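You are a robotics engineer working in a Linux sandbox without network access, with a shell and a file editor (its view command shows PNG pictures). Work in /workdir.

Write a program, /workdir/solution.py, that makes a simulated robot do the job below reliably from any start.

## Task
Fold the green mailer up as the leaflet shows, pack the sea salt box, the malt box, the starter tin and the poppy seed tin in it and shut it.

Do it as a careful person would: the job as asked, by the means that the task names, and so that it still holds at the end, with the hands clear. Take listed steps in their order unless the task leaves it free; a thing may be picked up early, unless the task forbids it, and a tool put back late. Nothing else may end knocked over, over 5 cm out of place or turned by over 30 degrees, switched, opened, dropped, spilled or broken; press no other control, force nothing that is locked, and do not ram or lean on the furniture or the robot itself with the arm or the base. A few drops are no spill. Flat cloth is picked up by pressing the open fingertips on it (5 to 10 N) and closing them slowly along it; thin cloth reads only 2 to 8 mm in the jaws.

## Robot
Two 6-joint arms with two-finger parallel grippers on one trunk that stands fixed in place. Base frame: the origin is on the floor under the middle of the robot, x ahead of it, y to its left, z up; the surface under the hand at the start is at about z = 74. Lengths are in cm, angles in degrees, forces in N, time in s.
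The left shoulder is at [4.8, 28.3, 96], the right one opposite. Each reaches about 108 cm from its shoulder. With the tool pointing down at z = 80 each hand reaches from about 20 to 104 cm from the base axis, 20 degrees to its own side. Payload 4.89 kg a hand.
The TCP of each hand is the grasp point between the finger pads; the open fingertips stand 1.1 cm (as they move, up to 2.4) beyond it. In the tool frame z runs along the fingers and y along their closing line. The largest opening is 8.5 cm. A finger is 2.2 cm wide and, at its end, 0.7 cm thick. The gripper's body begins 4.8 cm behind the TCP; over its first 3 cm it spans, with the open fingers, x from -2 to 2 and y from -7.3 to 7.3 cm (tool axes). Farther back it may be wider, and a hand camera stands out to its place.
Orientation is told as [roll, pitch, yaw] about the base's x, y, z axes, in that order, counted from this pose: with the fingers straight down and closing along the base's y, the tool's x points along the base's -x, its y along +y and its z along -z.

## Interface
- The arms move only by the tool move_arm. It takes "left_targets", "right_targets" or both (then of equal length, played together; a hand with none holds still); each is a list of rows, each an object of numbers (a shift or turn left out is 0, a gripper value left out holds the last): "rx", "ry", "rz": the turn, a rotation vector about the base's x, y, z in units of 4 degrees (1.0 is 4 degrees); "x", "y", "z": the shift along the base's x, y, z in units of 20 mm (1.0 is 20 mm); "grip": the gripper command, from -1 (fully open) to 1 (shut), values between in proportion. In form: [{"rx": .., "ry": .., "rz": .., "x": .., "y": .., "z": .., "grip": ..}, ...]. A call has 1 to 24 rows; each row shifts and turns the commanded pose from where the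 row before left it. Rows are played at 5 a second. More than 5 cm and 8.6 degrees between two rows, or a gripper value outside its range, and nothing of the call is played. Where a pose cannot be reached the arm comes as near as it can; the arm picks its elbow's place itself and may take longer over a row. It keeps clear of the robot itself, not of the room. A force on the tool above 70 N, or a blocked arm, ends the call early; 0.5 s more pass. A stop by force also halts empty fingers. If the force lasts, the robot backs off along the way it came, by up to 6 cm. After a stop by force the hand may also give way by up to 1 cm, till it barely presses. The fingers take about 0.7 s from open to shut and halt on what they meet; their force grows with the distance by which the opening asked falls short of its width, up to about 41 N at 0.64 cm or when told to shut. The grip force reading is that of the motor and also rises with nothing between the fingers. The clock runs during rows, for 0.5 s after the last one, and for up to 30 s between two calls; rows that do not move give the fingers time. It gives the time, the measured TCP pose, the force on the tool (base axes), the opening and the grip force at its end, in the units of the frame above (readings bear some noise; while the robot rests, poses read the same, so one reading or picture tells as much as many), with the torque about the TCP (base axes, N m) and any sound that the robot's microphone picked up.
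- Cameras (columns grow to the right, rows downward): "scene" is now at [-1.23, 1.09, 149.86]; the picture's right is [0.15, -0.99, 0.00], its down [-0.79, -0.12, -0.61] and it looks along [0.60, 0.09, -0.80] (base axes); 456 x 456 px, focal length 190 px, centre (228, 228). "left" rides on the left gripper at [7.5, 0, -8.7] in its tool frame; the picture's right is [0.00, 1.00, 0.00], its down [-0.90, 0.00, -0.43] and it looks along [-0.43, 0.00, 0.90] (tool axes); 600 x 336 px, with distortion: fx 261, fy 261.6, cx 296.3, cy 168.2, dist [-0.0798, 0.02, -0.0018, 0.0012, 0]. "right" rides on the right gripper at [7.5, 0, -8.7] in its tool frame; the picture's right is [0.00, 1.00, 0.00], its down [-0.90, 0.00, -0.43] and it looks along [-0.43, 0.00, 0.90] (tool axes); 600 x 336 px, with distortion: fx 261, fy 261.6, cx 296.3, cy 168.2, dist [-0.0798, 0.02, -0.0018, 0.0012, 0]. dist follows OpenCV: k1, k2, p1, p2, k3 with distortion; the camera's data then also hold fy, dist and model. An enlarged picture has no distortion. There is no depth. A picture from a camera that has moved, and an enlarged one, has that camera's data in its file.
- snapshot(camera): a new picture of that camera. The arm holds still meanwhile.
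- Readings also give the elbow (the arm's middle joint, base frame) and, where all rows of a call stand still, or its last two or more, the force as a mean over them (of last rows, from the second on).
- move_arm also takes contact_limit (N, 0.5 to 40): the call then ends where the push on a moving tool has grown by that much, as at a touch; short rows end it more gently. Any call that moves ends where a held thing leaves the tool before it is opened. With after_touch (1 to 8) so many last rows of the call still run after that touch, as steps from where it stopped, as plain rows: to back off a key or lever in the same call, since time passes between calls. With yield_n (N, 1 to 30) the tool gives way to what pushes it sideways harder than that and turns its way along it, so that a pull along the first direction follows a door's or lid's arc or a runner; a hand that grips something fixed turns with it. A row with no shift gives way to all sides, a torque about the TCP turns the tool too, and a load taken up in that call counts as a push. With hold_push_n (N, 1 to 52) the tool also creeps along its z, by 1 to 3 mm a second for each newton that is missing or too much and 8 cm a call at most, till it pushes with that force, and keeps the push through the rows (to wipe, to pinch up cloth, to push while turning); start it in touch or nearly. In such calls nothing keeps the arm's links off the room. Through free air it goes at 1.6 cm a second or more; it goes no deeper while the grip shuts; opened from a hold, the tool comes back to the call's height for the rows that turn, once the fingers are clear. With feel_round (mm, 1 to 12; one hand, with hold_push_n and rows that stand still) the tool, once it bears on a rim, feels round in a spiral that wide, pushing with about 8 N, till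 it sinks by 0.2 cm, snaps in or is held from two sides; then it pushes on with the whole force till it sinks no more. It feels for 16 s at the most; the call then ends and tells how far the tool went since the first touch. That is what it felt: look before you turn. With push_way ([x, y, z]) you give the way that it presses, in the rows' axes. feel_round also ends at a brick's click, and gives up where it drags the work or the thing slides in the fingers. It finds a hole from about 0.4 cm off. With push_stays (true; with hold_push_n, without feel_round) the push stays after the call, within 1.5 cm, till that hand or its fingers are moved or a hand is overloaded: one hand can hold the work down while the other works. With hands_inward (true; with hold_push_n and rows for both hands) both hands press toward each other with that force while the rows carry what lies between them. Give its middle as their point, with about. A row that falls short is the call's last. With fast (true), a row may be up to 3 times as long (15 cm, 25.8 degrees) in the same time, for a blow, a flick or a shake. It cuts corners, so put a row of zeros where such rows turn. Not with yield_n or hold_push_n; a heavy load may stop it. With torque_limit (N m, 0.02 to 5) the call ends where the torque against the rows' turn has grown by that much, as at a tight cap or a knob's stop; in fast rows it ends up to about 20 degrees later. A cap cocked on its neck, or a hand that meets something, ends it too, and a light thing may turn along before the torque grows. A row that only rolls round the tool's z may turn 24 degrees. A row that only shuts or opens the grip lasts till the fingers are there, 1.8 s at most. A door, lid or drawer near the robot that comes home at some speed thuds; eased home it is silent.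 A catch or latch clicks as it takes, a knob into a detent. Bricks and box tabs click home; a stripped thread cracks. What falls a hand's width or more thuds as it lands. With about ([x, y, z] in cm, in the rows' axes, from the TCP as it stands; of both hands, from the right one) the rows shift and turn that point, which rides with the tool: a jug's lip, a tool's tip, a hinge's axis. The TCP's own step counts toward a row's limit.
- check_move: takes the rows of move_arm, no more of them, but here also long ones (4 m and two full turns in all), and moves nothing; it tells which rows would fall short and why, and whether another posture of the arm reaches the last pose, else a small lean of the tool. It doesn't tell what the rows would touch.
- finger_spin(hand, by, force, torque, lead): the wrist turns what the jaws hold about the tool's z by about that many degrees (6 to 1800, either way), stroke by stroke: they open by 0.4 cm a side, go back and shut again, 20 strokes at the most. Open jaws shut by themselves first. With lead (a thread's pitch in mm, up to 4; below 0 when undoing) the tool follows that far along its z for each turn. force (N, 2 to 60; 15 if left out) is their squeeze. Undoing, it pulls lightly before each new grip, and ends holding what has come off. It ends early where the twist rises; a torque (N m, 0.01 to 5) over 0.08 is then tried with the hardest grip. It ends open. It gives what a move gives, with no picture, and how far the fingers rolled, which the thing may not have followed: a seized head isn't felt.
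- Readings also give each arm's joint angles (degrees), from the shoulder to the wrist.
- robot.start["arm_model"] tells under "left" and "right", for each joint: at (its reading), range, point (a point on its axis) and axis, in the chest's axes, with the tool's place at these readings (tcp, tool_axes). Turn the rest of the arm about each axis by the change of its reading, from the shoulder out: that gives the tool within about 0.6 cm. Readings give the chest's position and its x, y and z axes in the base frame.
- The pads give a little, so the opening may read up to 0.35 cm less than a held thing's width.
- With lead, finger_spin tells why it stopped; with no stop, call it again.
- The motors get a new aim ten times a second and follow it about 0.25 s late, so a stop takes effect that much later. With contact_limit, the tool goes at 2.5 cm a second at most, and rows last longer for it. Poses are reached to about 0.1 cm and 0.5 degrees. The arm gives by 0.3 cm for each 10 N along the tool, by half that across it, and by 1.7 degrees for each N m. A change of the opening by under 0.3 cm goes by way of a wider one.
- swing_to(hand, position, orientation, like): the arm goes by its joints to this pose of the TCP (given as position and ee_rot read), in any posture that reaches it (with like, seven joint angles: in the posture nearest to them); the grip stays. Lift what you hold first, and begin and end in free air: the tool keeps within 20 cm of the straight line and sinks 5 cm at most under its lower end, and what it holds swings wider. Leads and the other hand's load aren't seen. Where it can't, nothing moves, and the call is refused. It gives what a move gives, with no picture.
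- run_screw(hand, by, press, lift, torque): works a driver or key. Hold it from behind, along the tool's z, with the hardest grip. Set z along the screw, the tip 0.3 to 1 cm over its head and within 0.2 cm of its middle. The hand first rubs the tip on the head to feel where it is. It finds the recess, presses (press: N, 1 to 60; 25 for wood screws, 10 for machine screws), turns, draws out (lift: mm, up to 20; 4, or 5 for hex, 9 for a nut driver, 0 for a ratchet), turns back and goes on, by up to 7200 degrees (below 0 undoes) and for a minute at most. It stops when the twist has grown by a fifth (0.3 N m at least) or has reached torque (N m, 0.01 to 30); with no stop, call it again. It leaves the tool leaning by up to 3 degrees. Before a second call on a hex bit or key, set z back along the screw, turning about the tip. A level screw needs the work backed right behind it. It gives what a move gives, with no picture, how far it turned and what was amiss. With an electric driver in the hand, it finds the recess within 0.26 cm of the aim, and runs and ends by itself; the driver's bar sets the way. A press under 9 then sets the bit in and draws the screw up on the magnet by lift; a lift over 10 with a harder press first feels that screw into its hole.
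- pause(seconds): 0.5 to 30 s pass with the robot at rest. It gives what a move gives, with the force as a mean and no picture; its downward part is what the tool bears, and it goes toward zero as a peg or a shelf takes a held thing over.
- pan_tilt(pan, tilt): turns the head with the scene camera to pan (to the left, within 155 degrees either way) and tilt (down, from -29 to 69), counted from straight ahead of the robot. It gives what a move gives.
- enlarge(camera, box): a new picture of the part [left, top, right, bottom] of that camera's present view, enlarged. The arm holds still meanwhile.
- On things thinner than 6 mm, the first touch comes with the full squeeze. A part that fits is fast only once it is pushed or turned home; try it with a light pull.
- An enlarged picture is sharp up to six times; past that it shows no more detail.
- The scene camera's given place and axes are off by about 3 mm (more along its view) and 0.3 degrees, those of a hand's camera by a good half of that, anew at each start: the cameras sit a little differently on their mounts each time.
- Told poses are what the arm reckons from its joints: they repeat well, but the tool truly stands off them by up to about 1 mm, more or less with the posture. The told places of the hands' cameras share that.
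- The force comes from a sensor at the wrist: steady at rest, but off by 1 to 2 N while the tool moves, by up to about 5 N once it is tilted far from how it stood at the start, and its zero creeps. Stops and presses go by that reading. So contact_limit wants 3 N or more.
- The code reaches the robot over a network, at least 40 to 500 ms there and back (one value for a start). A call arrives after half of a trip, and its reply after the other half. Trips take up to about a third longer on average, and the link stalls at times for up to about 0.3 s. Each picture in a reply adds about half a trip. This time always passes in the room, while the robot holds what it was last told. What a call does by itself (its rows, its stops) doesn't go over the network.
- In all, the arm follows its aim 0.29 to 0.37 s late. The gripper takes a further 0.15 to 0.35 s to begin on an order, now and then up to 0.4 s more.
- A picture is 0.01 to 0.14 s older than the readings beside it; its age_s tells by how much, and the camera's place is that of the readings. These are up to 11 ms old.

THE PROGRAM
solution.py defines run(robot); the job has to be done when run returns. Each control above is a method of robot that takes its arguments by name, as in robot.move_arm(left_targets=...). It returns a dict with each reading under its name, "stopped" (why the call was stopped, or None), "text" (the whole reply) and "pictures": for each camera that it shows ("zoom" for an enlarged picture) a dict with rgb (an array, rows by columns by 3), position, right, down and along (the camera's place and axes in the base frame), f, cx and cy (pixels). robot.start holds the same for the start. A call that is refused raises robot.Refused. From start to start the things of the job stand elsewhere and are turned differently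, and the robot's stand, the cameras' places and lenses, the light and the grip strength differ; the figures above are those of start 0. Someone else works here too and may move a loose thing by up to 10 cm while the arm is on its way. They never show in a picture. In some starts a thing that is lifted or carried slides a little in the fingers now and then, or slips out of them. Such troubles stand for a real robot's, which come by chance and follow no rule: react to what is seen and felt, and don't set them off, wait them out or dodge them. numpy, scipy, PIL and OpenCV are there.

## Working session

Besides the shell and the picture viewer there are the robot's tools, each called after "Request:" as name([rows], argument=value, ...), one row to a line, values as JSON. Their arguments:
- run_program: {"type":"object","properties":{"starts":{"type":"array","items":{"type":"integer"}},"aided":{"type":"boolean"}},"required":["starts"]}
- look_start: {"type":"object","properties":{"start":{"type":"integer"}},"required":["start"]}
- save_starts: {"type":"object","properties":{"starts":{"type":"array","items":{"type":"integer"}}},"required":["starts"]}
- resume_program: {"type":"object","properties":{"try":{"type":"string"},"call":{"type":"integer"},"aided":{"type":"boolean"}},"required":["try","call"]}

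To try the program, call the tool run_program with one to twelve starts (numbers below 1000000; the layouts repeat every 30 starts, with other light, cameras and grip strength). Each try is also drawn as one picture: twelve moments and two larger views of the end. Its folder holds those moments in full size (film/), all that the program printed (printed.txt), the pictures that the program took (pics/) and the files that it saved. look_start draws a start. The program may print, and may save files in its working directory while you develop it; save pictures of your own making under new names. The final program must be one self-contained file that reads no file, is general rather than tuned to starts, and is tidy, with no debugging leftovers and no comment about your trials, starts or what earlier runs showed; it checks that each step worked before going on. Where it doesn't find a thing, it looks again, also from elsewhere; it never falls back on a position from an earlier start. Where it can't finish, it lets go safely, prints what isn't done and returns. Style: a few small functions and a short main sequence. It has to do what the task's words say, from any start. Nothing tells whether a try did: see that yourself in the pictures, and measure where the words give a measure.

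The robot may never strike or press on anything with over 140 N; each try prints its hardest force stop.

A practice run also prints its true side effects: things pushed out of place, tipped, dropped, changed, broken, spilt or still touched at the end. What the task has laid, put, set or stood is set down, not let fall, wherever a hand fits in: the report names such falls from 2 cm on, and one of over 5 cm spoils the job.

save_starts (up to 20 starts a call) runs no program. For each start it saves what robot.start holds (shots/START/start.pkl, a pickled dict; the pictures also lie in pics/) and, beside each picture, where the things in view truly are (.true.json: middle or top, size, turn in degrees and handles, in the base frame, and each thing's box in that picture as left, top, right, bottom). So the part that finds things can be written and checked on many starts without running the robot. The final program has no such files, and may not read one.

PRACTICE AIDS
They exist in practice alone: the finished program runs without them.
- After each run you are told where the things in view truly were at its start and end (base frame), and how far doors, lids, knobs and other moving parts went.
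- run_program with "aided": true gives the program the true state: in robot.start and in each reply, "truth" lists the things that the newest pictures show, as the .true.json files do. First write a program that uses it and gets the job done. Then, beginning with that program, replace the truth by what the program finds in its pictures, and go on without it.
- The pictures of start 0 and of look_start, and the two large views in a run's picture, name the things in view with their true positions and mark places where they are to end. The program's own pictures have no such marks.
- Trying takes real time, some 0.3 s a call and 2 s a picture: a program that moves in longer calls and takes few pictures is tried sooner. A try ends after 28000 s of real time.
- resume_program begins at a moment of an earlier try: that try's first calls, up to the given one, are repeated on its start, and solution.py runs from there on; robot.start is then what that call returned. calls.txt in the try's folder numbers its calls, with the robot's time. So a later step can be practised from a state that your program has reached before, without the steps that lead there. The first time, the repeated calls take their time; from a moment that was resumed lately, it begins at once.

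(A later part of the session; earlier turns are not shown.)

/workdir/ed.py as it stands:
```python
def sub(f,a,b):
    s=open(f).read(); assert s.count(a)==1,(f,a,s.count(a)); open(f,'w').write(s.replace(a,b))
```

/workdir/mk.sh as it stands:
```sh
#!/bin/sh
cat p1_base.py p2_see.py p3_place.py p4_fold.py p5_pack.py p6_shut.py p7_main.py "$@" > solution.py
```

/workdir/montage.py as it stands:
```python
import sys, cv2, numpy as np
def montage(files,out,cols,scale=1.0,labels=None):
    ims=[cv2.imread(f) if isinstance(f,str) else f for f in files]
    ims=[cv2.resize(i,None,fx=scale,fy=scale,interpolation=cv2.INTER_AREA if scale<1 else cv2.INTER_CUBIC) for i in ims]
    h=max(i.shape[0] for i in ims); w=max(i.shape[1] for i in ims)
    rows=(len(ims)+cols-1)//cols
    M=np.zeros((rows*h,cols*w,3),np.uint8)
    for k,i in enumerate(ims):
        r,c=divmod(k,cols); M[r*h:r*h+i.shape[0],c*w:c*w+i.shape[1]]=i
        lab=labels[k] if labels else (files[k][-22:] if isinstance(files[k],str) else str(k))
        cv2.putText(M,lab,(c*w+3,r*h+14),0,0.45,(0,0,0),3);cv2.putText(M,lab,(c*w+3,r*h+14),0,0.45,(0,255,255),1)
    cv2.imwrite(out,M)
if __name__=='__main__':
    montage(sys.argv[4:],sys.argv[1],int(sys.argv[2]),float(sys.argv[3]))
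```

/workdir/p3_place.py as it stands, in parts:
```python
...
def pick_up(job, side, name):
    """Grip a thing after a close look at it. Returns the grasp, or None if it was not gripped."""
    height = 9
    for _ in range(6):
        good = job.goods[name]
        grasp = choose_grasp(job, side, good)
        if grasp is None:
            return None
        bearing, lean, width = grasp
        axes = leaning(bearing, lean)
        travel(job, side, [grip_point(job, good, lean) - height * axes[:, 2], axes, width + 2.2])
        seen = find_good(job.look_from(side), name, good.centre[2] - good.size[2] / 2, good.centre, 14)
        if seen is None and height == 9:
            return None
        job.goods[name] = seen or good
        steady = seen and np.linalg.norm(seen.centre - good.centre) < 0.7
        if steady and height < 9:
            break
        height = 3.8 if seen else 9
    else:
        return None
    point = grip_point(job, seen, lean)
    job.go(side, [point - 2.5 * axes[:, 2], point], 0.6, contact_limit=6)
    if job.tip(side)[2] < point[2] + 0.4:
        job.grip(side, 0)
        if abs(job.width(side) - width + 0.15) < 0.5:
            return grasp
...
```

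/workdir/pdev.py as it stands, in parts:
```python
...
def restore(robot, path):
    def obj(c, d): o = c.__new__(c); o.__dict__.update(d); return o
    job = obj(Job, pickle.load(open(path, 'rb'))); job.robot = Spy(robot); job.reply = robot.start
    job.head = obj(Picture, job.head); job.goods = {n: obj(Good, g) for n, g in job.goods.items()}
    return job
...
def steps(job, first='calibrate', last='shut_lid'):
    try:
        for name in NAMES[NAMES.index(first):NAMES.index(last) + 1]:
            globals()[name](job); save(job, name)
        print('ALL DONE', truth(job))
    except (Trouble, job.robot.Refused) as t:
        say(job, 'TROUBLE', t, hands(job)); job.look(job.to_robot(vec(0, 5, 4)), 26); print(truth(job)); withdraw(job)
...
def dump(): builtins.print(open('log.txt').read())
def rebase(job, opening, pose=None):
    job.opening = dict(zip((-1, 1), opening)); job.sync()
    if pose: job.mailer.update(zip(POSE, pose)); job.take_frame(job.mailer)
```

Request:
run_program(starts=[20,24,25,26,27,28,29,3], aided=true)

```text
start 20: the program ran to its end; ended at 824 s after 410 calls; force stops 0; side effects: none; picture: runs/081_start20/film.png
truly, at the start (base frame, cm): green mailer middle [76.1, -5.8, 74.1], turned -115.0 degrees; sea salt box middle [72.1, 31.0, 74.9], turned -129.0 degrees; green mailer inside top [76.5, -5.9, 74.3], turned -115.0 degrees; malt box middle [86.9, -35.5, 74.9], turned 171.0 degrees; starter tin middle [89.8, 23.2, 74.9], turned 129.0 degrees; poppy seed tin middle [101.3, -34.0, 74.9], turned 5.0 degrees; blue handle middle [75.9, 41.0, 77.0], turned 0.0 degrees; red handle middle [85.9, 40.0, 77.0], turned 0.0 degrees; yellow handle middle [74.9, 49.5, 77.0], turned 0.0 degrees; green mailer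 right inner wall middle [68.1, -23.1, 74.1], turned to 0.0 degrees (shut 90.0, open 0.0); green mailer right wall top middle [69.5, -20.1, 74.1], turned to 0.0 degrees (shut 90.0, open 0.0); green handle middle [84.9, 48.5, 77.0], turned 0.0 degrees; green mailer right outer wall middle [70.9, -17.0, 74.1], turned to -0.0 degrees (shut 90.0, open 0.0); green mailer left front ear middle [73.3, 8.0, 74.1], turned to -0.0 degrees (shut 90.0, open 0.0); green mailer right back ear middle [78.9, -19.6, 74.1], turned to 0.0 degrees (shut 90.0, open 0.0); green mailer left inner wall middle [84.0, 11.6, 74.1], turned to 0.0 degrees (shut 90.0, open 0.0)
truly, at the end (base frame, cm): green mailer middle [77.2, -4.0, 74.1], turned -90.0 degrees; sea salt box middle [76.3, 9.5, 74.9], turned -180.0 degrees; green mailer inside top [77.6, -4.0, 74.3], turned -90.0 degrees; malt box middle [86.9, -35.5, 74.9], turned 171.0 degrees; starter tin middle [89.8, 23.2, 74.9], turned 129.0 degrees; poppy seed tin middle [101.3, -34.0, 74.9], turned 5.0 degrees; green mailer left lid wing middle [82.5, 6.4, 85.5], turned to 1.1 degrees (shut 90.0, open 0.0); green mailer left wall top middle [77.2, 5.0, 80.3], turned to 80.7 degrees (shut 90.0, open 0.0); blue handle middle [75.9, 41.0, 77.0], turned 0.0 degrees; green mailer left outer wall middle [77.2, 5.3, 77.2], turned to 89.6 degrees (shut 90.0, open 0.0); green mailer left inner wall middle [77.2, 4.6, 77.4], turned to 98.6 degrees (shut 90.0, open 0.0); green mailer tuck flap middle [82.3, -4.0, 93.4], turned to 0.9 degrees (shut 90.0, open 0.0); red handle middle [85.9, 40.0, 77.0], turned 0.0 degrees; green mailer lid middle [82.5, -4.0, 85.5], turned to 0.4 degrees (shut 90.0, open 0.0); yellow handle middle [74.9, 49.5,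 77.0], turned 0.0 degrees; green mailer front wall middle [71.7, -4.0, 77.2], turned to 88.6 degrees (shut 90.0, open 0.0)
truly, parts that move: green mailer right inner wall turns from 90 (shut) to 0 (open) degrees: 0 at the start, 0 to 100 on the way, 95.6 at the end; green mailer right wall top turns from 90 (shut) to 0 (open) degrees: 0 at the start, 0 to 99.2 on the way, 83.7 at the end; green mailer right outer wall turns from 90 (shut) to 0 (open) degrees: -0 at the start, -0 to 90.3 on the way, 89.6 at the end; green mailer left front ear turns from 90 (shut) to 0 (open) degrees: -0 at the start, -0 to 168.2 on the way, 89.5 at the end; green mailer right back ear turns from 90 (shut) to 0 (open) degrees: 0 at the start, -55.3 to 157.8 on the way, 89.5 at the end; green mailer left inner wall turns from 90 (shut) to 0 (open) degrees: 0 at the start, 0 to 110.1 on the way, 98.6 at the end; green mailer right front ear turns from 90 (shut) to 0 (open) degrees: -0 at the start, -0 to 167.5 on the way, 89.5 at the end; green mailer back wall turns from 90 (shut) to 0 (open) degrees: -0 at the start, -0.2 to 156.5 on the way, 90.3 at the end
813s #405 TROUBLE the sea salt box could not be packed l[-27.1 -7.9 13.8] F[-0 0 0] w0.0 r[41.9 -23.0 20.0] F[1 -0 1] w0.0

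start 24: the program ran to its end; ended at 803 s after 361 calls; force stops 0; side effects: none; picture: runs/081_start24/film.png
truly, at the start (base frame, cm): green mailer middle [87.2, 2.8, 74.1], turned 71.0 degrees; sea salt box middle [87.1, 32.6, 74.9], turned 88.0 degrees; green mailer inside top [86.8, 2.9, 74.3], turned 71.0 degrees; malt box middle [74.9, -23.4, 74.9], turned -82.0 degrees; starter tin middle [70.0, 31.5, 74.9], turned 13.0 degrees; poppy seed tin middle [88.7, -35.2, 74.9], turned 128.0 degrees; blue handle middle [75.9, 41.0, 77.0], turned 0.0 degrees; red handle middle [85.9, 40.0, 77.0], turned 0.0 degrees; yellow handle middle [74.9, 49.5, 77.0], turned 0.0 degrees; green handle middle [84.9, 48.5, 77.0], turned 0.0 degrees; green mailer right lid wing middle [74.8, 18.3, 74.1], turned to 0.0 degrees (shut 90.0, open 0.0); carrying post middle [96.4, 46.0, 80.8], turned -90.0 degrees; green mailer right back ear middle [83.1, 16.3, 74.1], turned to 0.0 degrees (shut 90.0, open 0.0); green mailer tuck flap middle [63.9, 11.0, 74.1], turned to -0.0 degrees (shut 90.0, open 0.0); green mailer left inner wall middle [80.8, -15.2, 74.1], turned to 0.0 degrees (shut 90.0, open 0.0); green mailer lid middle [71.4, 8.4, 74.1], turned to -0.0 degrees (shut 90.0, open 0.0)
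truly, at the end (base frame, cm): green mailer middle [78.3, -1.7, 74.1], turned -98.0 degrees; sea salt box middle [79.7, 1.6, 75.2], turned -11.0 degrees; green mailer inside top [78.7, -1.7, 74.3], turned -98.0 degrees; malt box middle [78.3, -4.5, 75.2], turned -10.0 degrees; starter tin middle [79.5, 1.7, 77.1], turned 6.0 degrees; poppy seed tin middle [78.1, -4.9, 77.1], turned 119.0 degrees; blue handle middle [75.9, 41.0, 77.0], turned 0.0 degrees; green mailer left wall top middle [79.6, 7.2, 80.2], turned to 93.8 degrees (shut 90.0, open 0.0); red handle middle [85.9, 40.0, 77.0], turned 0.0 degrees; green mailer right wall top middle [77.0, -10.6, 80.3], turned to 80.9 degrees (shut 90.0, open 0.0); green mailer left front ear middle [76.4, 7.7, 77.3], turned to 89.4 degrees (shut 90.0, open 0.0); green mailer right front ear middle [73.8, -10.1, 77.3], turned to 89.4 degrees (shut 90.0, open 0.0); green mailer left outer wall middle [79.7, 7.6, 77.2], turned to 89.6 degrees (shut 90.0, open 0.0); green mailer right outer wall middle [77.0, -10.9, 77.2], turned to 89.6 degrees (shut 90.0, open 0.0); green mailer left inner wall middle [79.6, 6.9, 77.2], turned to 85.5 degrees (shut 90.0, open 0.0); green mailer left lid wing middle [79.6, 6.5, 77.8], turned to 89.0 degrees (shut 90.0, open 0.0)
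truly, parts that move: green mailer right lid wing turns from 90 (shut) to 0 (open) degrees: 0 at the start, 0 to 172 on the way, 103.2 at the end; green mailer right back ear turns from 90 (shut) to 0 (open) degrees: 0 at the start, -72.1 to 157.9 on the way, 89.5 at the end; green mailer tuck flap turns from 90 (shut) to 0 (open) degrees: -0 at the start, -0 to 117.9 on the way, 88.2 at the end; green mailer left inner wall turns from 90 (shut) to 0 (open) degrees: 0 at the start, 0 to 110.1 on the way, 85.5 at the end; green mailer lid turns from 90 (shut) to 0 (open) degrees: -0 at the start, -4.9 to 91.3 on the way, 91.3 at the end; green mailer back wall turns from 90 (shut) to 0 (open) degrees: -0 at the start, -0.2 to 161.3 on the way, 91.3 at the end; green mailer left lid wing turns from 90 (shut) to 0 (open) degrees: 0 at the start, 0 to 162.6 on the way, 89 at the end; green mailer right outer wall turns from 90 (shut) to 0 (open) degrees: -0 at the start, -0 to 90.2 on the way, 89.6 at the end
ALL DONE err [0.15 0.11] -0.8 | BW=91 FW=85 LBE=90 LFE=89 LIW=86 LLW=89 LOW=90 LWT=94 LID=91 RBE=90 RFE=89 RIW=98 RLW=103 ROW=90 RWT=81 TF=88

start 25: the program ran to its end; ended at 593 s after 307 calls; force stops 0; side effects: none; picture: runs/081_start25/film.png
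truly, at the start (base frame, cm): green mailer middle [72.3, -3.4, 74.1], turned -113.0 degrees; sea salt box middle [88.1, 25.3, 74.9], turned 89.0 degrees; green mailer inside top [72.7, -3.6, 74.3], turned -113.0 degrees; malt box middle [94.7, -37.6, 74.9], turned 83.0 degrees; starter tin middle [71.2, 29.8, 74.9], turned -55.0 degrees; poppy seed tin middle [67.6, -36.4, 74.9], turned -37.0 degrees; green mailer right inner wall middle [64.9, -21.1, 74.1], turned to 0.0 degrees (shut 90.0, open 0.0); green mailer right wall top middle [66.2, -18.0, 74.1], turned to 0.0 degrees (shut 90.0, open 0.0); green mailer right outer wall middle [67.5, -14.9, 74.1], turned to -0.0 degrees (shut 90.0, open 0.0); green mailer right front ear middle [60.3, -10.7, 74.1], turned to -0.0 degrees (shut 90.0, open 0.0); green mailer right back ear middle [75.6, -17.1, 74.1], turned to 0.0 degrees (shut 90.0, open 0.0); green mailer left front ear middle [69.0, 10.3, 74.1], turned to -0.0 degrees (shut 90.0, open 0.0); green mailer front wall middle [64.5, -0.2, 74.1], turned to 0.0 degrees (shut 90.0, open 0.0); green mailer right lid wing middle [83.8, -19.5, 74.1], turned to 0.0 degrees (shut 90.0, open 0.0); blue handle middle [70.9, 46.0, 77.0], turned 0.0 degrees; green mailer back wall middle [80.1, -6.7, 74.1], turned to -0.0 degrees (shut 90.0, open 0.0)
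truly, at the end (base frame, cm): green mailer middle [73.8, -0.6, 74.1], turned -94.0 degrees; sea salt box middle [74.3, 2.3, 75.2], turned -4.0 degrees; green mailer inside top [74.2, -0.6, 74.3], turned -94.0 degrees; malt box middle [74.2, -3.4, 75.2], turned -4.0 degrees; starter tin middle [74.3, 3.1, 77.1], turned -58.0 degrees; green mailer left wall top middle [74.4, 8.4, 80.2], turned to 93.9 degrees (shut 90.0, open 0.0); green mailer right wall top middle [73.2, -9.6, 80.3], turned to 80.8 degrees (shut 90.0, open 0.0); green mailer left front ear middle [71.1, 8.6, 77.3], turned to 89.4 degrees (shut 90.0, open 0.0); green mailer right front ear middle [69.9, -9.3, 77.3], turned to 89.4 degrees (shut 90.0, open 0.0); green mailer left outer wall middle [74.4, 8.8, 77.2], turned to 89.6 degrees (shut 90.0, open 0.0); blue handle middle [70.9, 46.0, 77.0], turned 0.0 degrees; green mailer right outer wall middle [73.2, -9.9, 77.2], turned to 89.6 degrees (shut 90.0, open 0.0); green mailer left inner wall middle [74.3, 8.1, 77.2], turned to 85.4 degrees (shut 90.0, open 0.0); green mailer right inner wall middle [73.2, -9.2, 77.4], turned to 98.4 degrees (shut 90.0, open 0.0); green mailer left lid wing middle [74.4, 7.7, 77.8], turned to 89.0 degrees (shut 90.0, open 0.0); green mailer right lid wing middle [73.4, -8.2, 77.8], turned to 103.3 degrees (shut 90.0, open 0.0)
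truly, parts that move: green mailer right inner wall turns from 90 (shut) to 0 (open) degrees: 0 at the start, 0 to 108.9 on the way, 98.4 at the end; green mailer right wall top turns from 90 (shut) to 0 (open) degrees: 0 at the start, 0 to 98.2 on the way, 80.8 at the end; green mailer right outer wall turns from 90 (shut) to 0 (open) degrees: -0 at the start, -0 to 89.9 on the way, 89.6 at the end; green mailer right front ear turns from 90 (shut) to 0 (open) degrees: -0 at the start, -0 to 166.4 on the way, 89.4 at the end; green mailer right back ear turns from 90 (shut) to 0 (open) degrees: 0 at the start, -67.7 to 158 on the way, 89.5 at the end; green mailer left front ear turns from 90 (shut) to 0 (open) degrees: -0 at the start, -0 to 168.3 on the way, 89.4 at the end; green mailer front wall turns from 90 (shut) to 0 (open) degrees: 0 at the start, -2.9 to 89.9 on the way, 84.7 at the end; green mailer right lid wing turns from 90 (shut) to 0 (open) degrees: 0 at the start, 0 to 172 on the way, 103.3 at the end
ALL DONE err [-0.02 0.03] 0.1 | BW=91 FW=85 LBE=90 LFE=89 LIW=85 LLW=89 LOW=90 LWT=94 LID=91 RBE=90 RFE=89 RIW=98 RLW=103 ROW=90 RWT=81 TF=88

start 26: the program ran to its end; ended at 598 s after 307 calls; force stops 0; side effects: none; picture: runs/081_start26/film.png
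truly, at the start (base frame, cm): green mailer middle [76.0, -4.7, 74.1], turned -45.0 degrees; sea salt box middle [72.7, 16.8, 74.9], turned 142.0 degrees; green mailer inside top [76.3, -4.5, 74.3], turned -45.0 degrees; malt box middle [68.8, -30.6, 74.9], turned -175.0 degrees; starter tin middle [67.4, 43.4, 74.9], turned -42.0 degrees; poppy seed tin middle [81.5, -35.3, 74.9], turned -63.0 degrees; blue t-shirt middle [74.7, -58.5, 76.2], its own corners (two of the hem, then the upper outer ends) [[79.8, -56.2, 74.3], [74.3, -59.1, 74.2], [71.5, -52.3, 74.1], [79.1, -70.0, 74.1]], the middle of its top edge [70.2, -62.0, 74.2], 22% lying open; blue handle middle [70.9, 51.0, 77.0], turned 0.0 degrees; red handle middle [80.9, 50.0, 77.0], turned 0.0 degrees; green mailer right front ear middle [78.2, -18.7, 74.1], turned to -0.0 degrees (shut 90.0, open 0.0); green mailer left lid wing middle [80.5, 14.5, 74.1], turned to 0.0 degrees (shut 90.0, open 0.0); green mailer left inner wall middle [62.5, 8.7, 74.1], turned to 0.0 degrees (shut 90.0, open 0.0); yellow handle middle [69.9, 59.5, 77.0], turned 0.0 degrees; green mailer left back ear middle [73.8, 9.2, 74.1], turned to 0.0 degrees (shut 90.0, open 0.0); green mailer left wall top middle [64.8, 6.4, 74.1], turned to -0.0 degrees (shut 90.0, open 0.0); green handle middle [79.9, 58.5, 77.0], turned 0.0 degrees
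truly, at the end (base frame, cm): green mailer middle [73.1, -0.7, 74.1], turned -100.0 degrees; sea salt box middle [73.4, 2.4, 75.2], turned 167.0 degrees; green mailer inside top [73.5, -0.7, 74.3], turned -100.0 degrees; malt box middle [72.9, -3.7, 75.2], turned 173.0 degrees; starter tin middle [73.8, 3.0, 77.1], turned -91.0 degrees; poppy seed tin middle [72.5, -4.0, 77.1], turned -61.0 degrees; green mailer left wall top middle [74.7, 8.2, 80.3], turned to 80.8 degrees (shut 90.0, open 0.0); green mailer right wall top middle [71.6, -9.6, 80.3], turned to 81.0 degrees (shut 90.0, open 0.0); green mailer right front ear middle [68.2, -9.0, 77.3], turned to 89.7 degrees (shut 90.0, open 0.0); green mailer left front ear middle [71.3, 8.8, 77.3], turned to 89.7 degrees (shut 90.0, open 0.0); green mailer left outer wall middle [74.7, 8.5, 77.2], turned to 89.6 degrees (shut 90.0, open 0.0); green mailer right outer wall middle [71.5, -9.9, 77.2], turned to 89.6 degrees (shut 90.0, open 0.0); green mailer left inner wall middle [74.6, 7.8, 77.4], turned to 98.4 degrees (shut 90.0, open 0.0); green mailer right inner wall middle [71.7, -9.2, 77.4], turned to 98.3 degrees (shut 90.0, open 0.0); green mailer left lid wing middle [74.6, 7.4, 77.8], turned to 89.0 degrees (shut 90.0, open 0.0); green mailer right lid wing middle [71.9, -8.3, 77.8], turned to 103.2 degrees (shut 90.0, open 0.0)
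truly, parts that move: green mailer right front ear turns from 90 (shut) to 0 (open) degrees: -0 at the start, -0 to 166.5 on the way, 89.7 at the end; green mailer left lid wing turns from 90 (shut) to 0 (open) degrees: 0 at the start, 0 to 159.5 on the way, 89 at the end; green mailer left inner wall turns from 90 (shut) to 0 (open) degrees: 0 at the start, 0 to 109.8 on the way, 98.4 at the end; green mailer left back ear turns from 90 (shut) to 0 (open) degrees: 0 at the start, -64.8 to 159.8 on the way, 89.5 at the end; green mailer left wall top turns from 90 (shut) to 0 (open) degrees: -0 at the start, -0 to 98.9 on the way, 80.8 at the end; green mailer front wall turns from 90 (shut) to 0 (open) degrees: 0 at the start, -2.7 to 89.8 on the way, 82.8 at the end; green mailer right outer wall turns from 90 (shut) to 0 (open) degrees: -0 at the start, -0 to 90.1 on the way, 89.6 at the end; green mailer back wall turns from 90 (shut) to 0 (open) degrees: -0 at the start, -0.2 to 159.6 on the way, 91.3 at the end
ALL DONE err [-0.02 0.09] -0.5 | BW=91 FW=83 LBE=90 LFE=90 LIW=98 LLW=89 LOW=90 LWT=81 LID=91 RBE=90 RFE=90 RIW=98 RLW=103 ROW=90 RWT=81 TF=88

start 27: the program ran to its end; ended at 718 s after 385 calls; force stops 0; side effects: none; picture: runs/081_start27/film.png
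truly, at the start (base frame, cm): green mailer middle [82.5, 7.1, 74.1], turned 58.0 degrees; sea salt box middle [84.7, 31.1, 74.9], turned 159.0 degrees; green mailer inside top [82.2, 7.3, 74.3], turned 58.0 degrees; malt box middle [90.8, -29.1, 74.9], turned -41.0 degrees; starter tin middle [78.8, 39.1, 74.9], turned 97.0 degrees; poppy seed tin middle [76.1, -28.5, 74.9], turned 124.0 degrees; green mailer left inner wall middle [72.4, -9.1, 74.1], turned to 0.0 degrees (shut 90.0, open 0.0); green mailer left wall top middle [74.1, -6.3, 74.1], turned to 0.0 degrees (shut 90.0, open 0.0); green mailer left outer wall middle [75.9, -3.4, 74.1], turned to -0.0 degrees (shut 90.0, open 0.0); green mailer left front ear middle [83.5, -7.0, 74.1], turned to -0.0 degrees (shut 90.0, open 0.0); blue handle middle [75.9, 51.0, 77.0], turned 0.0 degrees; green mailer tuck flap middle [61.6, 20.2, 74.1], turned to -0.0 degrees (shut 90.0, open 0.0); green mailer left back ear middle [69.4, 1.9, 74.1], turned to 0.0 degrees (shut 90.0, open 0.0); green mailer right lid wing middle [73.8, 24.8, 74.1], turned to 0.0 degrees (shut 90.0, open 0.0); green mailer lid middle [68.3, 16.0, 74.1], turned to -0.0 degrees (shut 90.0, open 0.0); yellow handle middle [74.9, 59.5, 77.0], turned 0.0 degrees
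truly, at the end (base frame, cm): green mailer middle [78.3, 2.4, 74.1], turned -95.0 degrees; sea salt box middle [79.2, 5.3, 75.2], turned 174.0 degrees; green mailer inside top [78.7, 2.4, 74.3], turned -95.0 degrees; malt box middle [78.4, -0.5, 75.2], turned -5.0 degrees; starter tin middle [79.2, 6.1, 77.1], turned 86.0 degrees; green mailer left wall top middle [79.1, 11.4, 80.2], turned to 93.9 degrees (shut 90.0, open 0.0); green mailer right wall top middle [77.4, -6.6, 80.3], turned to 83.0 degrees (shut 90.0, open 0.0); green mailer left front ear middle [75.8, 11.7, 77.3], turned to 89.4 degrees (shut 90.0, open 0.0); green mailer right front ear middle [74.1, -6.2, 77.3], turned to 89.4 degrees (shut 90.0, open 0.0); green mailer left outer wall middle [79.1, 11.7, 77.2], turned to 89.6 degrees (shut 90.0, open 0.0); green mailer right outer wall middle [77.4, -6.9, 77.2], turned to 89.6 degrees (shut 90.0, open 0.0); green mailer left inner wall middle [79.1, 11.0, 77.2], turned to 85.4 degrees (shut 90.0, open 0.0); green mailer left lid wing middle [79.1, 10.6, 77.8], turned to 89.0 degrees (shut 90.0, open 0.0); green mailer right inner wall middle [77.5, -6.2, 77.3], turned to 96.2 degrees (shut 90.0, open 0.0); green mailer right lid wing middle [77.6, -5.2, 77.8], turned to 103.3 degrees (shut 90.0, open 0.0); blue handle middle [75.9, 51.0, 77.0], turned 0.0 degrees
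truly, parts that move: green mailer left inner wall turns from 90 (shut) to 0 (open) degrees: 0 at the start, 0 to 100.5 on the way, 85.4 at the end; green mailer left wall top turns from 90 (shut) to 0 (open) degrees: 0 at the start, 0 to 98.2 on the way, 93.9 at the end; green mailer left outer wall turns from 90 (shut) to 0 (open) degrees: -0 at the start, -0.5 to 89.7 on the way, 89.6 at the end; green mailer left front ear turns from 90 (shut) to 0 (open) degrees: -0 at the start, -0.1 to 164.8 on the way, 89.4 at the end; green mailer tuck flap turns from 90 (shut) to 0 (open) degrees: -0 at the start, -0 to 115.5 on the way, 88.2 at the end; green mailer left back ear turns from 90 (shut) to 0 (open) degrees: 0 at the start, -70.9 to 159 on the way, 89.5 at the end; green mailer right lid wing turns from 90 (shut) to 0 (open) degrees: 0 at the start, 0 to 172 on the way, 103.3 at the end; green mailer lid turns from 90 (shut) to 0 (open) degrees: -0 at the start, -4.8 to 91.3 on the way, 91.3 at the end
ALL DONE err [0.00 0.05] -0.6 | BW=91 FW=85 LBE=90 LFE=89 LIW=85 LLW=89 LOW=90 LWT=94 LID=91 RBE=90 RFE=89 RIW=96 RLW=103 ROW=90 RWT=83 TF=88

start 28: the program ran to its end; ended at 557 s after 293 calls; force stops 0; side effects: none; picture: runs/081_start28/film.png
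truly, at the start (base frame, cm): green mailer middle [74.0, -5.9, 74.1], turned -97.0 degrees; sea salt box middle [75.9, 22.7, 74.9], turned -135.0 degrees; green mailer inside top [74.4, -6.0, 74.3], turned -97.0 degrees; malt box middle [66.8, -32.4, 74.9], turned -148.0 degrees; starter tin middle [65.5, 18.7, 74.9], turned -141.0 degrees; poppy seed tin middle [82.7, -35.9, 74.9], turned 76.0 degrees; green mailer left front ear middle [67.1, 6.4, 74.1], turned to -0.0 degrees (shut 90.0, open 0.0); green mailer right inner wall middle [71.6, -24.9, 74.1], turned to 0.0 degrees (shut 90.0, open 0.0); green mailer right wall top middle [72.0, -21.6, 74.1], turned to 0.0 degrees (shut 90.0, open 0.0); green mailer right outer wall middle [72.4, -18.2, 74.1], turned to -0.0 degrees (shut 90.0, open 0.0); green mailer right front ear middle [64.3, -16.1, 74.1], turned to -0.0 degrees (shut 90.0, open 0.0); green mailer front wall middle [65.6, -4.9, 74.1], turned to 0.0 degrees (shut 90.0, open 0.0); green mailer left wall top middle [75.9, 9.8, 74.1], turned to 0.0 degrees (shut 90.0, open 0.0); green mailer left inner wall middle [76.4, 13.1, 74.1], turned to 0.0 degrees (shut 90.0, open 0.0); green mailer left outer wall middle [75.5, 6.4, 74.1], turned to -0.0 degrees (shut 90.0, open 0.0); green mailer right back ear middle [80.8, -18.2, 74.1], turned to 0.0 degrees (shut 90.0, open 0.0)
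truly, at the end (base frame, cm): green mailer middle [74.0, -9.3, 74.1], turned -95.0 degrees; sea salt box middle [74.1, -6.6, 75.2], turned 175.0 degrees; green mailer inside top [74.4, -9.3, 74.3], turned -95.0 degrees; malt box middle [74.0, -12.2, 75.2], turned 176.0 degrees; starter tin middle [74.0, -6.2, 77.1], turned -151.0 degrees; poppy seed tin middle [73.8, -12.7, 77.1], turned 68.0 degrees; green mailer left wall top middle [74.8, -0.3, 80.3], turned to 82.1 degrees (shut 90.0, open 0.0); green mailer right wall top middle [73.3, -18.3, 80.3], turned to 83.5 degrees (shut 90.0, open 0.0); green mailer left front ear middle [71.4, 0.0, 77.3], turned to 89.4 degrees (shut 90.0, open 0.0); green mailer right front ear middle [69.9, -18.0, 77.3], turned to 89.6 degrees (shut 90.0, open 0.0); green mailer left outer wall middle [74.8, 0.0, 77.2], turned to 89.6 degrees (shut 90.0, open 0.0); green mailer right outer wall middle [73.2, -18.6, 77.2], turned to 89.6 degrees (shut 90.0, open 0.0); green mailer left inner wall middle [74.7, -0.7, 77.3], turned to 97.2 degrees (shut 90.0, open 0.0); green mailer left lid wing middle [74.8, -1.1, 77.8], turned to 89.0 degrees (shut 90.0, open 0.0); green mailer right inner wall middle [73.3, -17.9, 77.3], turned to 95.8 degrees (shut 90.0, open 0.0); green mailer right lid wing middle [73.4, -17.0, 77.8], turned to 103.3 degrees (shut 90.0, open 0.0)
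truly, parts that move: green mailer left front ear turns from 90 (shut) to 0 (open) degrees: -0 at the start, -0 to 166.6 on the way, 89.4 at the end; green mailer right inner wall turns from 90 (shut) to 0 (open) degrees: 0 at the start, 0 to 99.5 on the way, 95.8 at the end; green mailer right wall top turns from 90 (shut) to 0 (open) degrees: 0 at the start, 0 to 98.6 on the way, 83.5 at the end; green mailer right outer wall turns from 90 (shut) to 0 (open) degrees: -0 at the start, -0 to 90.3 on the way, 89.6 at the end; green mailer right front ear turns from 90 (shut) to 0 (open) degrees: -0 at the start, -0 to 165.9 on the way, 89.6 at the end; green mailer front wall turns from 90 (shut) to 0 (open) degrees: 0 at the start, -2.8 to 90 on the way, 83 at the end; green mailer left wall top turns from 90 (shut) to 0 (open) degrees: 0 at the start, -0.5 to 99 on the way, 82.1 at the end; green mailer left inner wall turns from 90 (shut) to 0 (open) degrees: 0 at the start, 0 to 109.7 on the way, 97.2 at the end
ALL DONE err [0.13 0.10] -0.0 | BW=91 FW=83 LBE=90 LFE=89 LIW=97 LLW=89 LOW=90 LWT=82 LID=91 RBE=90 RFE=90 RIW=96 RLW=103 ROW=90 RWT=84 TF=88

start 29: the program ran to its end; ended at 600 s after 307 calls; force stops 0; side effects: none; picture: runs/081_start29/film.png
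truly, at the start (base frame, cm): green mailer middle [71.7, -2.0, 74.1], turned -108.0 degrees; sea salt box middle [83.9, 25.4, 74.9], turned -82.0 degrees; green mailer inside top [72.1, -2.2, 74.3], turned -108.0 degrees; malt box middle [85.7, -37.2, 74.9], turned 107.0 degrees; starter tin middle [66.4, 22.0, 74.9], turned 131.0 degrees; poppy seed tin middle [76.4, -37.3, 74.9], turned -77.0 degrees; green mailer left front ear middle [67.2, 11.3, 74.1], turned to -0.0 degrees (shut 90.0, open 0.0); green mailer right inner wall middle [66.0, -20.3, 74.1], turned to 0.0 degrees (shut 90.0, open 0.0); green mailer right wall top middle [67.0, -17.1, 74.1], turned to 0.0 degrees (shut 90.0, open 0.0); green mailer front wall middle [63.7, 0.5, 74.1], turned to 0.0 degrees (shut 90.0, open 0.0); green mailer right back ear middle [76.2, -15.4, 74.1], turned to 0.0 degrees (shut 90.0, open 0.0); green mailer left outer wall middle [75.4, 9.8, 74.1], turned to -0.0 degrees (shut 90.0, open 0.0); green mailer left wall top middle [76.5, 13.0, 74.1], turned to 0.0 degrees (shut 90.0, open 0.0); green mailer right outer wall middle [68.0, -13.9, 74.1], turned to -0.0 degrees (shut 90.0, open 0.0); green mailer left inner wall middle [77.5, 16.2, 74.1], turned to 0.0 degrees (shut 90.0, open 0.0); green mailer right lid wing middle [84.6, -17.0, 74.1], turned to 0.0 degrees (shut 90.0, open 0.0)
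truly, at the end (base frame, cm): green mailer middle [73.6, -5.0, 74.1], turned -94.0 degrees; sea salt box middle [74.7, -2.0, 75.2], turned -6.0 degrees; green mailer inside top [74.0, -5.0, 74.3], turned -94.0 degrees; malt box middle [74.0, -7.6, 75.2], turned 175.0 degrees; starter tin middle [74.5, -1.4, 77.1], turned 135.0 degrees; green mailer left wall top middle [74.2, 4.0, 80.2], turned to 93.9 degrees (shut 90.0, open 0.0); green mailer right wall top middle [73.0, -14.0, 80.3], turned to 82.0 degrees (shut 90.0, open 0.0); green mailer right front ear middle [69.7, -13.7, 77.3], turned to 89.4 degrees (shut 90.0, open 0.0); green mailer left front ear middle [70.9, 4.2, 77.3], turned to 89.4 degrees (shut 90.0, open 0.0); blue handle middle [70.9, 41.0, 77.0], turned 0.0 degrees; green mailer left outer wall middle [74.3, 4.4, 77.2], turned to 89.6 degrees (shut 90.0, open 0.0); green mailer right outer wall middle [73.0, -14.3, 77.2], turned to 89.6 degrees (shut 90.0, open 0.0); green mailer right inner wall middle [73.0, -13.6, 77.3], turned to 97.2 degrees (shut 90.0, open 0.0); green mailer left inner wall middle [74.2, 3.6, 77.2], turned to 85.5 degrees (shut 90.0, open 0.0); green mailer left lid wing middle [74.3, 3.2, 77.8], turned to 89.0 degrees (shut 90.0, open 0.0); green mailer right lid wing middle [73.2, -12.6, 77.8], turned to 103.3 degrees (shut 90.0, open 0.0)
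truly, parts that move: green mailer left front ear turns from 90 (shut) to 0 (open) degrees: -0 at the start, -0 to 165.4 on the way, 89.4 at the end; green mailer right inner wall turns from 90 (shut) to 0 (open) degrees: 0 at the start, 0 to 109 on the way, 97.2 at the end; green mailer right wall top turns from 90 (shut) to 0 (open) degrees: 0 at the start, 0 to 98.2 on the way, 82 at the end; green mailer front wall turns from 90 (shut) to 0 (open) degrees: 0 at the start, -3 to 90 on the way, 84.7 at the end; green mailer right back ear turns from 90 (shut) to 0 (open) degrees: 0 at the start, -70.1 to 158.5 on the way, 89.5 at the end; green mailer left outer wall turns from 90 (shut) to 0 (open) degrees: -0 at the start, -0 to 90.1 on the way, 89.6 at the end; green mailer left wall top turns from 90 (shut) to 0 (open) degrees: 0 at the start, -0.5 to 98.4 on the way, 93.9 at the end; green mailer right outer wall turns from 90 (shut) to 0 (open) degrees: -0 at the start, -0 to 89.9 on the way, 89.6 at the end
ALL DONE err [0.00 0.09] -0.1 | BW=91 FW=85 LBE=90 LFE=89 LIW=86 LLW=89 LOW=90 LWT=94 LID=91 RBE=90 RFE=89 RIW=97 RLW=103 ROW=90 RWT=82 TF=88

start 3: the program ran to its end; ended at 711 s after 334 calls; force stops 0; side effects: none; picture: runs/081_start3/film.png
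truly, at the start (base frame, cm): green mailer middle [84.8, 6.6, 74.1], turned 107.0 degrees; sea salt box middle [81.3, 36.2, 74.9], turned -132.0 degrees; green mailer inside top [84.4, 6.4, 74.3], turned 107.0 degrees; malt box middle [81.0, -30.3, 74.9], turned -109.0 degrees; starter tin middle [99.5, 38.4, 74.9], turned 44.0 degrees; poppy seed tin middle [80.5, -20.4, 74.9], turned -87.0 degrees; green mailer tuck flap middle [61.2, -0.6, 74.1], turned to -0.0 degrees (shut 90.0, open 0.0); green mailer right lid wing middle [65.7, 11.7, 74.1], turned to 0.0 degrees (shut 90.0, open 0.0); green mailer right inner wall middle [79.3, 24.8, 74.1], turned to 0.0 degrees (shut 90.0, open 0.0); green mailer right back ear middle [73.6, 15.0, 74.1], turned to 0.0 degrees (shut 90.0, open 0.0); green mailer left lid wing middle [71.8, -8.3, 74.1], turned to 0.0 degrees (shut 90.0, open 0.0); green mailer right wall top middle [80.2, 21.7, 74.1], turned to 0.0 degrees (shut 90.0, open 0.0); blue handle middle [75.9, 51.0, 77.0], turned 0.0 degrees; green mailer lid middle [68.8, 1.7, 74.1], turned to -0.0 degrees (shut 90.0, open 0.0); green mailer right outer wall middle [81.2, 18.4, 74.1], turned to -0.0 degrees (shut 90.0, open 0.0); green mailer left back ear middle [80.2, -6.7, 74.1], turned to 0.0 degrees (shut 90.0, open 0.0)
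truly, at the end (base frame, cm): green mailer middle [77.4, 0.4, 74.1], turned -96.0 degrees; sea salt box middle [77.9, 3.3, 75.2], turned 173.0 degrees; green mailer inside top [77.7, 0.4, 74.3], turned -96.0 degrees; malt box middle [77.1, -2.5, 75.2], turned 175.0 degrees; starter tin middle [77.9, 4.0, 77.1], turned 42.0 degrees; green mailer left wall top middle [78.3, 9.4, 80.2], turned to 93.9 degrees (shut 90.0, open 0.0); green mailer right wall top middle [76.4, -8.6, 80.3], turned to 82.1 degrees (shut 90.0, open 0.0); green mailer left front ear middle [75.0, 9.7, 77.3], turned to 89.4 degrees (shut 90.0, open 0.0); green mailer right front ear middle [73.1, -8.2, 77.3], turned to 89.4 degrees (shut 90.0, open 0.0); green mailer left outer wall middle [78.4, 9.7, 77.2], turned to 89.6 degrees (shut 90.0, open 0.0); green mailer right outer wall middle [76.3, -8.9, 77.2], turned to 89.6 degrees (shut 90.0, open 0.0); green mailer left inner wall middle [78.3, 9.0, 77.2], turned to 85.4 degrees (shut 90.0, open 0.0); green mailer left lid wing middle [78.3, 8.6, 77.8], turned to 89.0 degrees (shut 90.0, open 0.0); green mailer right inner wall middle [76.4, -8.2, 77.3], turned to 97.2 degrees (shut 90.0, open 0.0); green mailer right lid wing middle [76.6, -7.2, 77.8], turned to 103.2 degrees (shut 90.0, open 0.0); blue handle middle [75.9, 51.0, 77.0], turned 0.0 degrees
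truly, parts that move: green mailer tuck flap turns from 90 (shut) to 0 (open) degrees: -0 at the start, -0 to 121.8 on the way, 88.2 at the end; green mailer right lid wing turns from 90 (shut) to 0 (open) degrees: 0 at the start, 0 to 172 on the way, 103.2 at the end; green mailer right inner wall turns from 90 (shut) to 0 (open) degrees: 0 at the start, 0 to 109.2 on the way, 97.2 at the end; green mailer right back ear turns from 90 (shut) to 0 (open) degrees: 0 at the start, -69.2 to 157.7 on the way, 89.5 at the end; green mailer left lid wing turns from 90 (shut) to 0 (open) degrees: 0 at the start, 0 to 158.8 on the way, 89 at the end; green mailer right wall top turns from 90 (shut) to 0 (open) degrees: 0 at the start, -0.6 to 98.1 on the way, 82.1 at the end; green mailer lid turns from 90 (shut) to 0 (open) degrees: -0 at the start, -5.2 to 91.3 on the way, 91.3 at the end; green mailer right outer wall turns from 90 (shut) to 0 (open) degrees: -0 at the start, -0.2 to 89.9 on the way, 89.6 at the end
ALL DONE err [0.04 -0.04] -0.3 | BW=91 FW=85 LBE=90 LFE=89 LIW=85 LLW=89 LOW=90 LWT=94 LID=91 RBE=90 RFE=89 RIW=97 RLW=103 ROW=90 RWT=82 TF=88
```

```bash
cd /workdir; sed -n '/SAVED fold_side_walls/,$p' runs/081_start20/log.txt | cut -c1-200; grep -h "put_down False\|pick_up None\|sprung_open True\|STOPPED" runs/081_start{3,24,25,26,27,28,29}/log.txt | cut -c1-200; grep -c slide_blank runs/081*/log.txt; ls runs/081_start20/pics/*.png | tail -45 | xargs -n1 basename | tr '\n' ' '
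```

```text
433s #174 SAVED fold_side_walls
437s #176 observe [77.2 -4.1 -90.1] e[0.1 0.0]-0
457s #188 pick_up [-37.9 8.0 3.8] w3.80 sea [72 31]m0.05 e[0.2 0.1]
457s #188 choose_slot [-2.8 0.4 0.3]
   stop: stopped in row 10 (left hand): the held thing left the tool
482s #200 observe [77.2 -4.1 -90.1] e[0.1 -0.0]-0
532s #229 pick_up None w8.07 sea [77 9]m0.09 e[0.2 -0.3]
543s #233 observe [77.2 -4.1 -90.1] e[0.1 -0.0]-0
579s #260 pick_up None w8.04 sea [77 9]m0.10 e[0.2 -0.4]
591s #264 observe [77.2 -4.1 -90.1] e[0.1 -0.0]-0
627s #291 pick_up None w8.04 sea [77 9]m0.10 e[0.2 -0.3]
639s #295 observe [77.2 -4.1 -90.1] e[0.1 -0.0]-0
662s #310 pick_up None w8.04 sea [77 9]m0.08 e[0.2 -0.3]
672s #314 observe [77.2 -4.1 -90.1] e[0.1 -0.0]-0
709s #341 pick_up None w8.04 sea [76 9]m0.10 e[0.2 -0.3]
720s #345 observe [77.2 -4.1 -90.1] e[0.1 -0.0]-0
756s #372 pick_up None w8.04 sea [77 9]m0.29 e[0.4 -0.7]
768s #376 observe [77.2 -4.1 -90.1] e[0.1 -0.0]-0
804s #403 pick_up None w8.04 sea [77 9]m0.11 e[0.3 -0.4]
813s #405 TROUBLE the sea salt box could not be packed l[-27.1 -7.9 13.8] F[-0 0 0] w0.0 r[41.9 -23.0 20.0] F[1 -0 1] w0.0
err [0.09 -0.02] -0.1 | BW=90 FW=89 LBE=90 LFE=90 LIW=99 LOW=90 LWT=81 RBE=90 RFE=90 RIW=96 ROW=90 RWT=84
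478s #253 pick_up None w7.08 popp[68 -36]m0.09 e[-8.0 -4.5]
67s #42 slide_blank [8 22 -14 -6] from [82.3 7.1 58.0] to [77.1 1.3 -16.2] l[-26.6 2.8 0.3] F[0 2 4] w0.0 r[11.7 1.7 0.1] F[-1 0 -0] w0.0 STOPPED
runs/081_start20/log.txt:3
runs/081_start24/log.txt:6
runs/081_start25/log.txt:2
runs/081_start26/log.txt:2
runs/081_start27/log.txt:8
runs/081_start28/log.txt:1
runs/081_start29/log.txt:2
runs/081_start3/log.txt:4
301_left.png 305_left.png 309_zoom.png 310_zoom.png 311_zoom.png 317_left.png 321_left.png 325_left.png 329_left.png 333_left.png 337_left.png 342_zoom.png 343_zoom.png 344_zoom.png 349_left.png 353_left.png 357_left.png 362_zoom.png 363_zoom.png 364_zoom.png 369_left.png 373_left.png 377_left.png 381_left.png 386_left.png 390_left.png 394_zoom.png 395_zoom.png 396_zoom.png 401_left.png 405_left.png 410_left.png 414_left.png 418_left.png 422_left.png 426_zoom.png 427_zoom.png 428_zoom.png 433_left.png 438_left.png 442_left.png 446_left.png 450_left.png 454_left.png 457_zoom.png 
```

```bash
cd /workdir/runs/081_start20/pics; python3 /workdir/montage.py /tmp/a.png 3 0.6 309_zoom.png 317_left.png 321_left.png 325_left.png 329_left.png 333_left.png 337_left.png 349_left.png 353_left.png
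```

```text
(no output)
```

View /tmp/a.png

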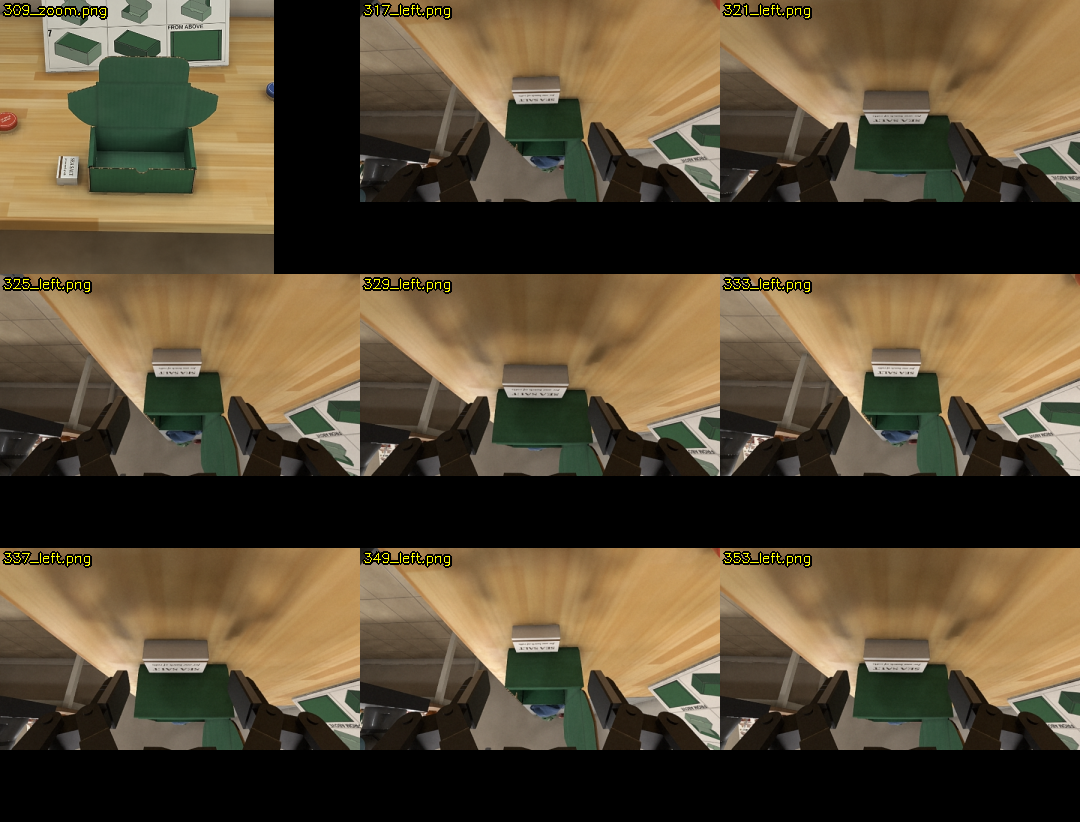

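```bash
cd /workdir
python3 - <<'E'
from ed import sub
sub('p3_place.py','''    height = 9
    for _ in range(6):''','''    height, been_near = 9, False
    for _ in range(6):''')
sub('p3_place.py','''        job.goods[name] = seen or good
        steady = seen and np.linalg.norm(seen.centre - good.centre) < 0.7
        if steady and height < 9:
            break
''','''        job.goods[name], been_near = seen or good, been_near or height < 9
        if been_near and seen and np.linalg.norm(seen.centre - good.centre) < 0.7:
            break
''')
E
cp main.py main_std.py; cat > main.py <<'E'
def run(robot):
    job = restore(robot, '/workdir/runs/081_start20/job_fold_side_walls.pkl'); rebase(job, (0, 0))
    steps(job, 'pack_goods', 'pack_goods'); dump()
E
./mk.sh pdev.py main.py; sed -n '196,203p' runs/081_start20/calls.txt
```

```text
196 473.7 s move_arm
197 474.3 s snapshot
198 479.7 s move_arm
199 482.5 s move_arm
200 483.1 s enlarge
201 484.0 s enlarge
202 484.8 s enlarge
203 485.6 s check_move
```

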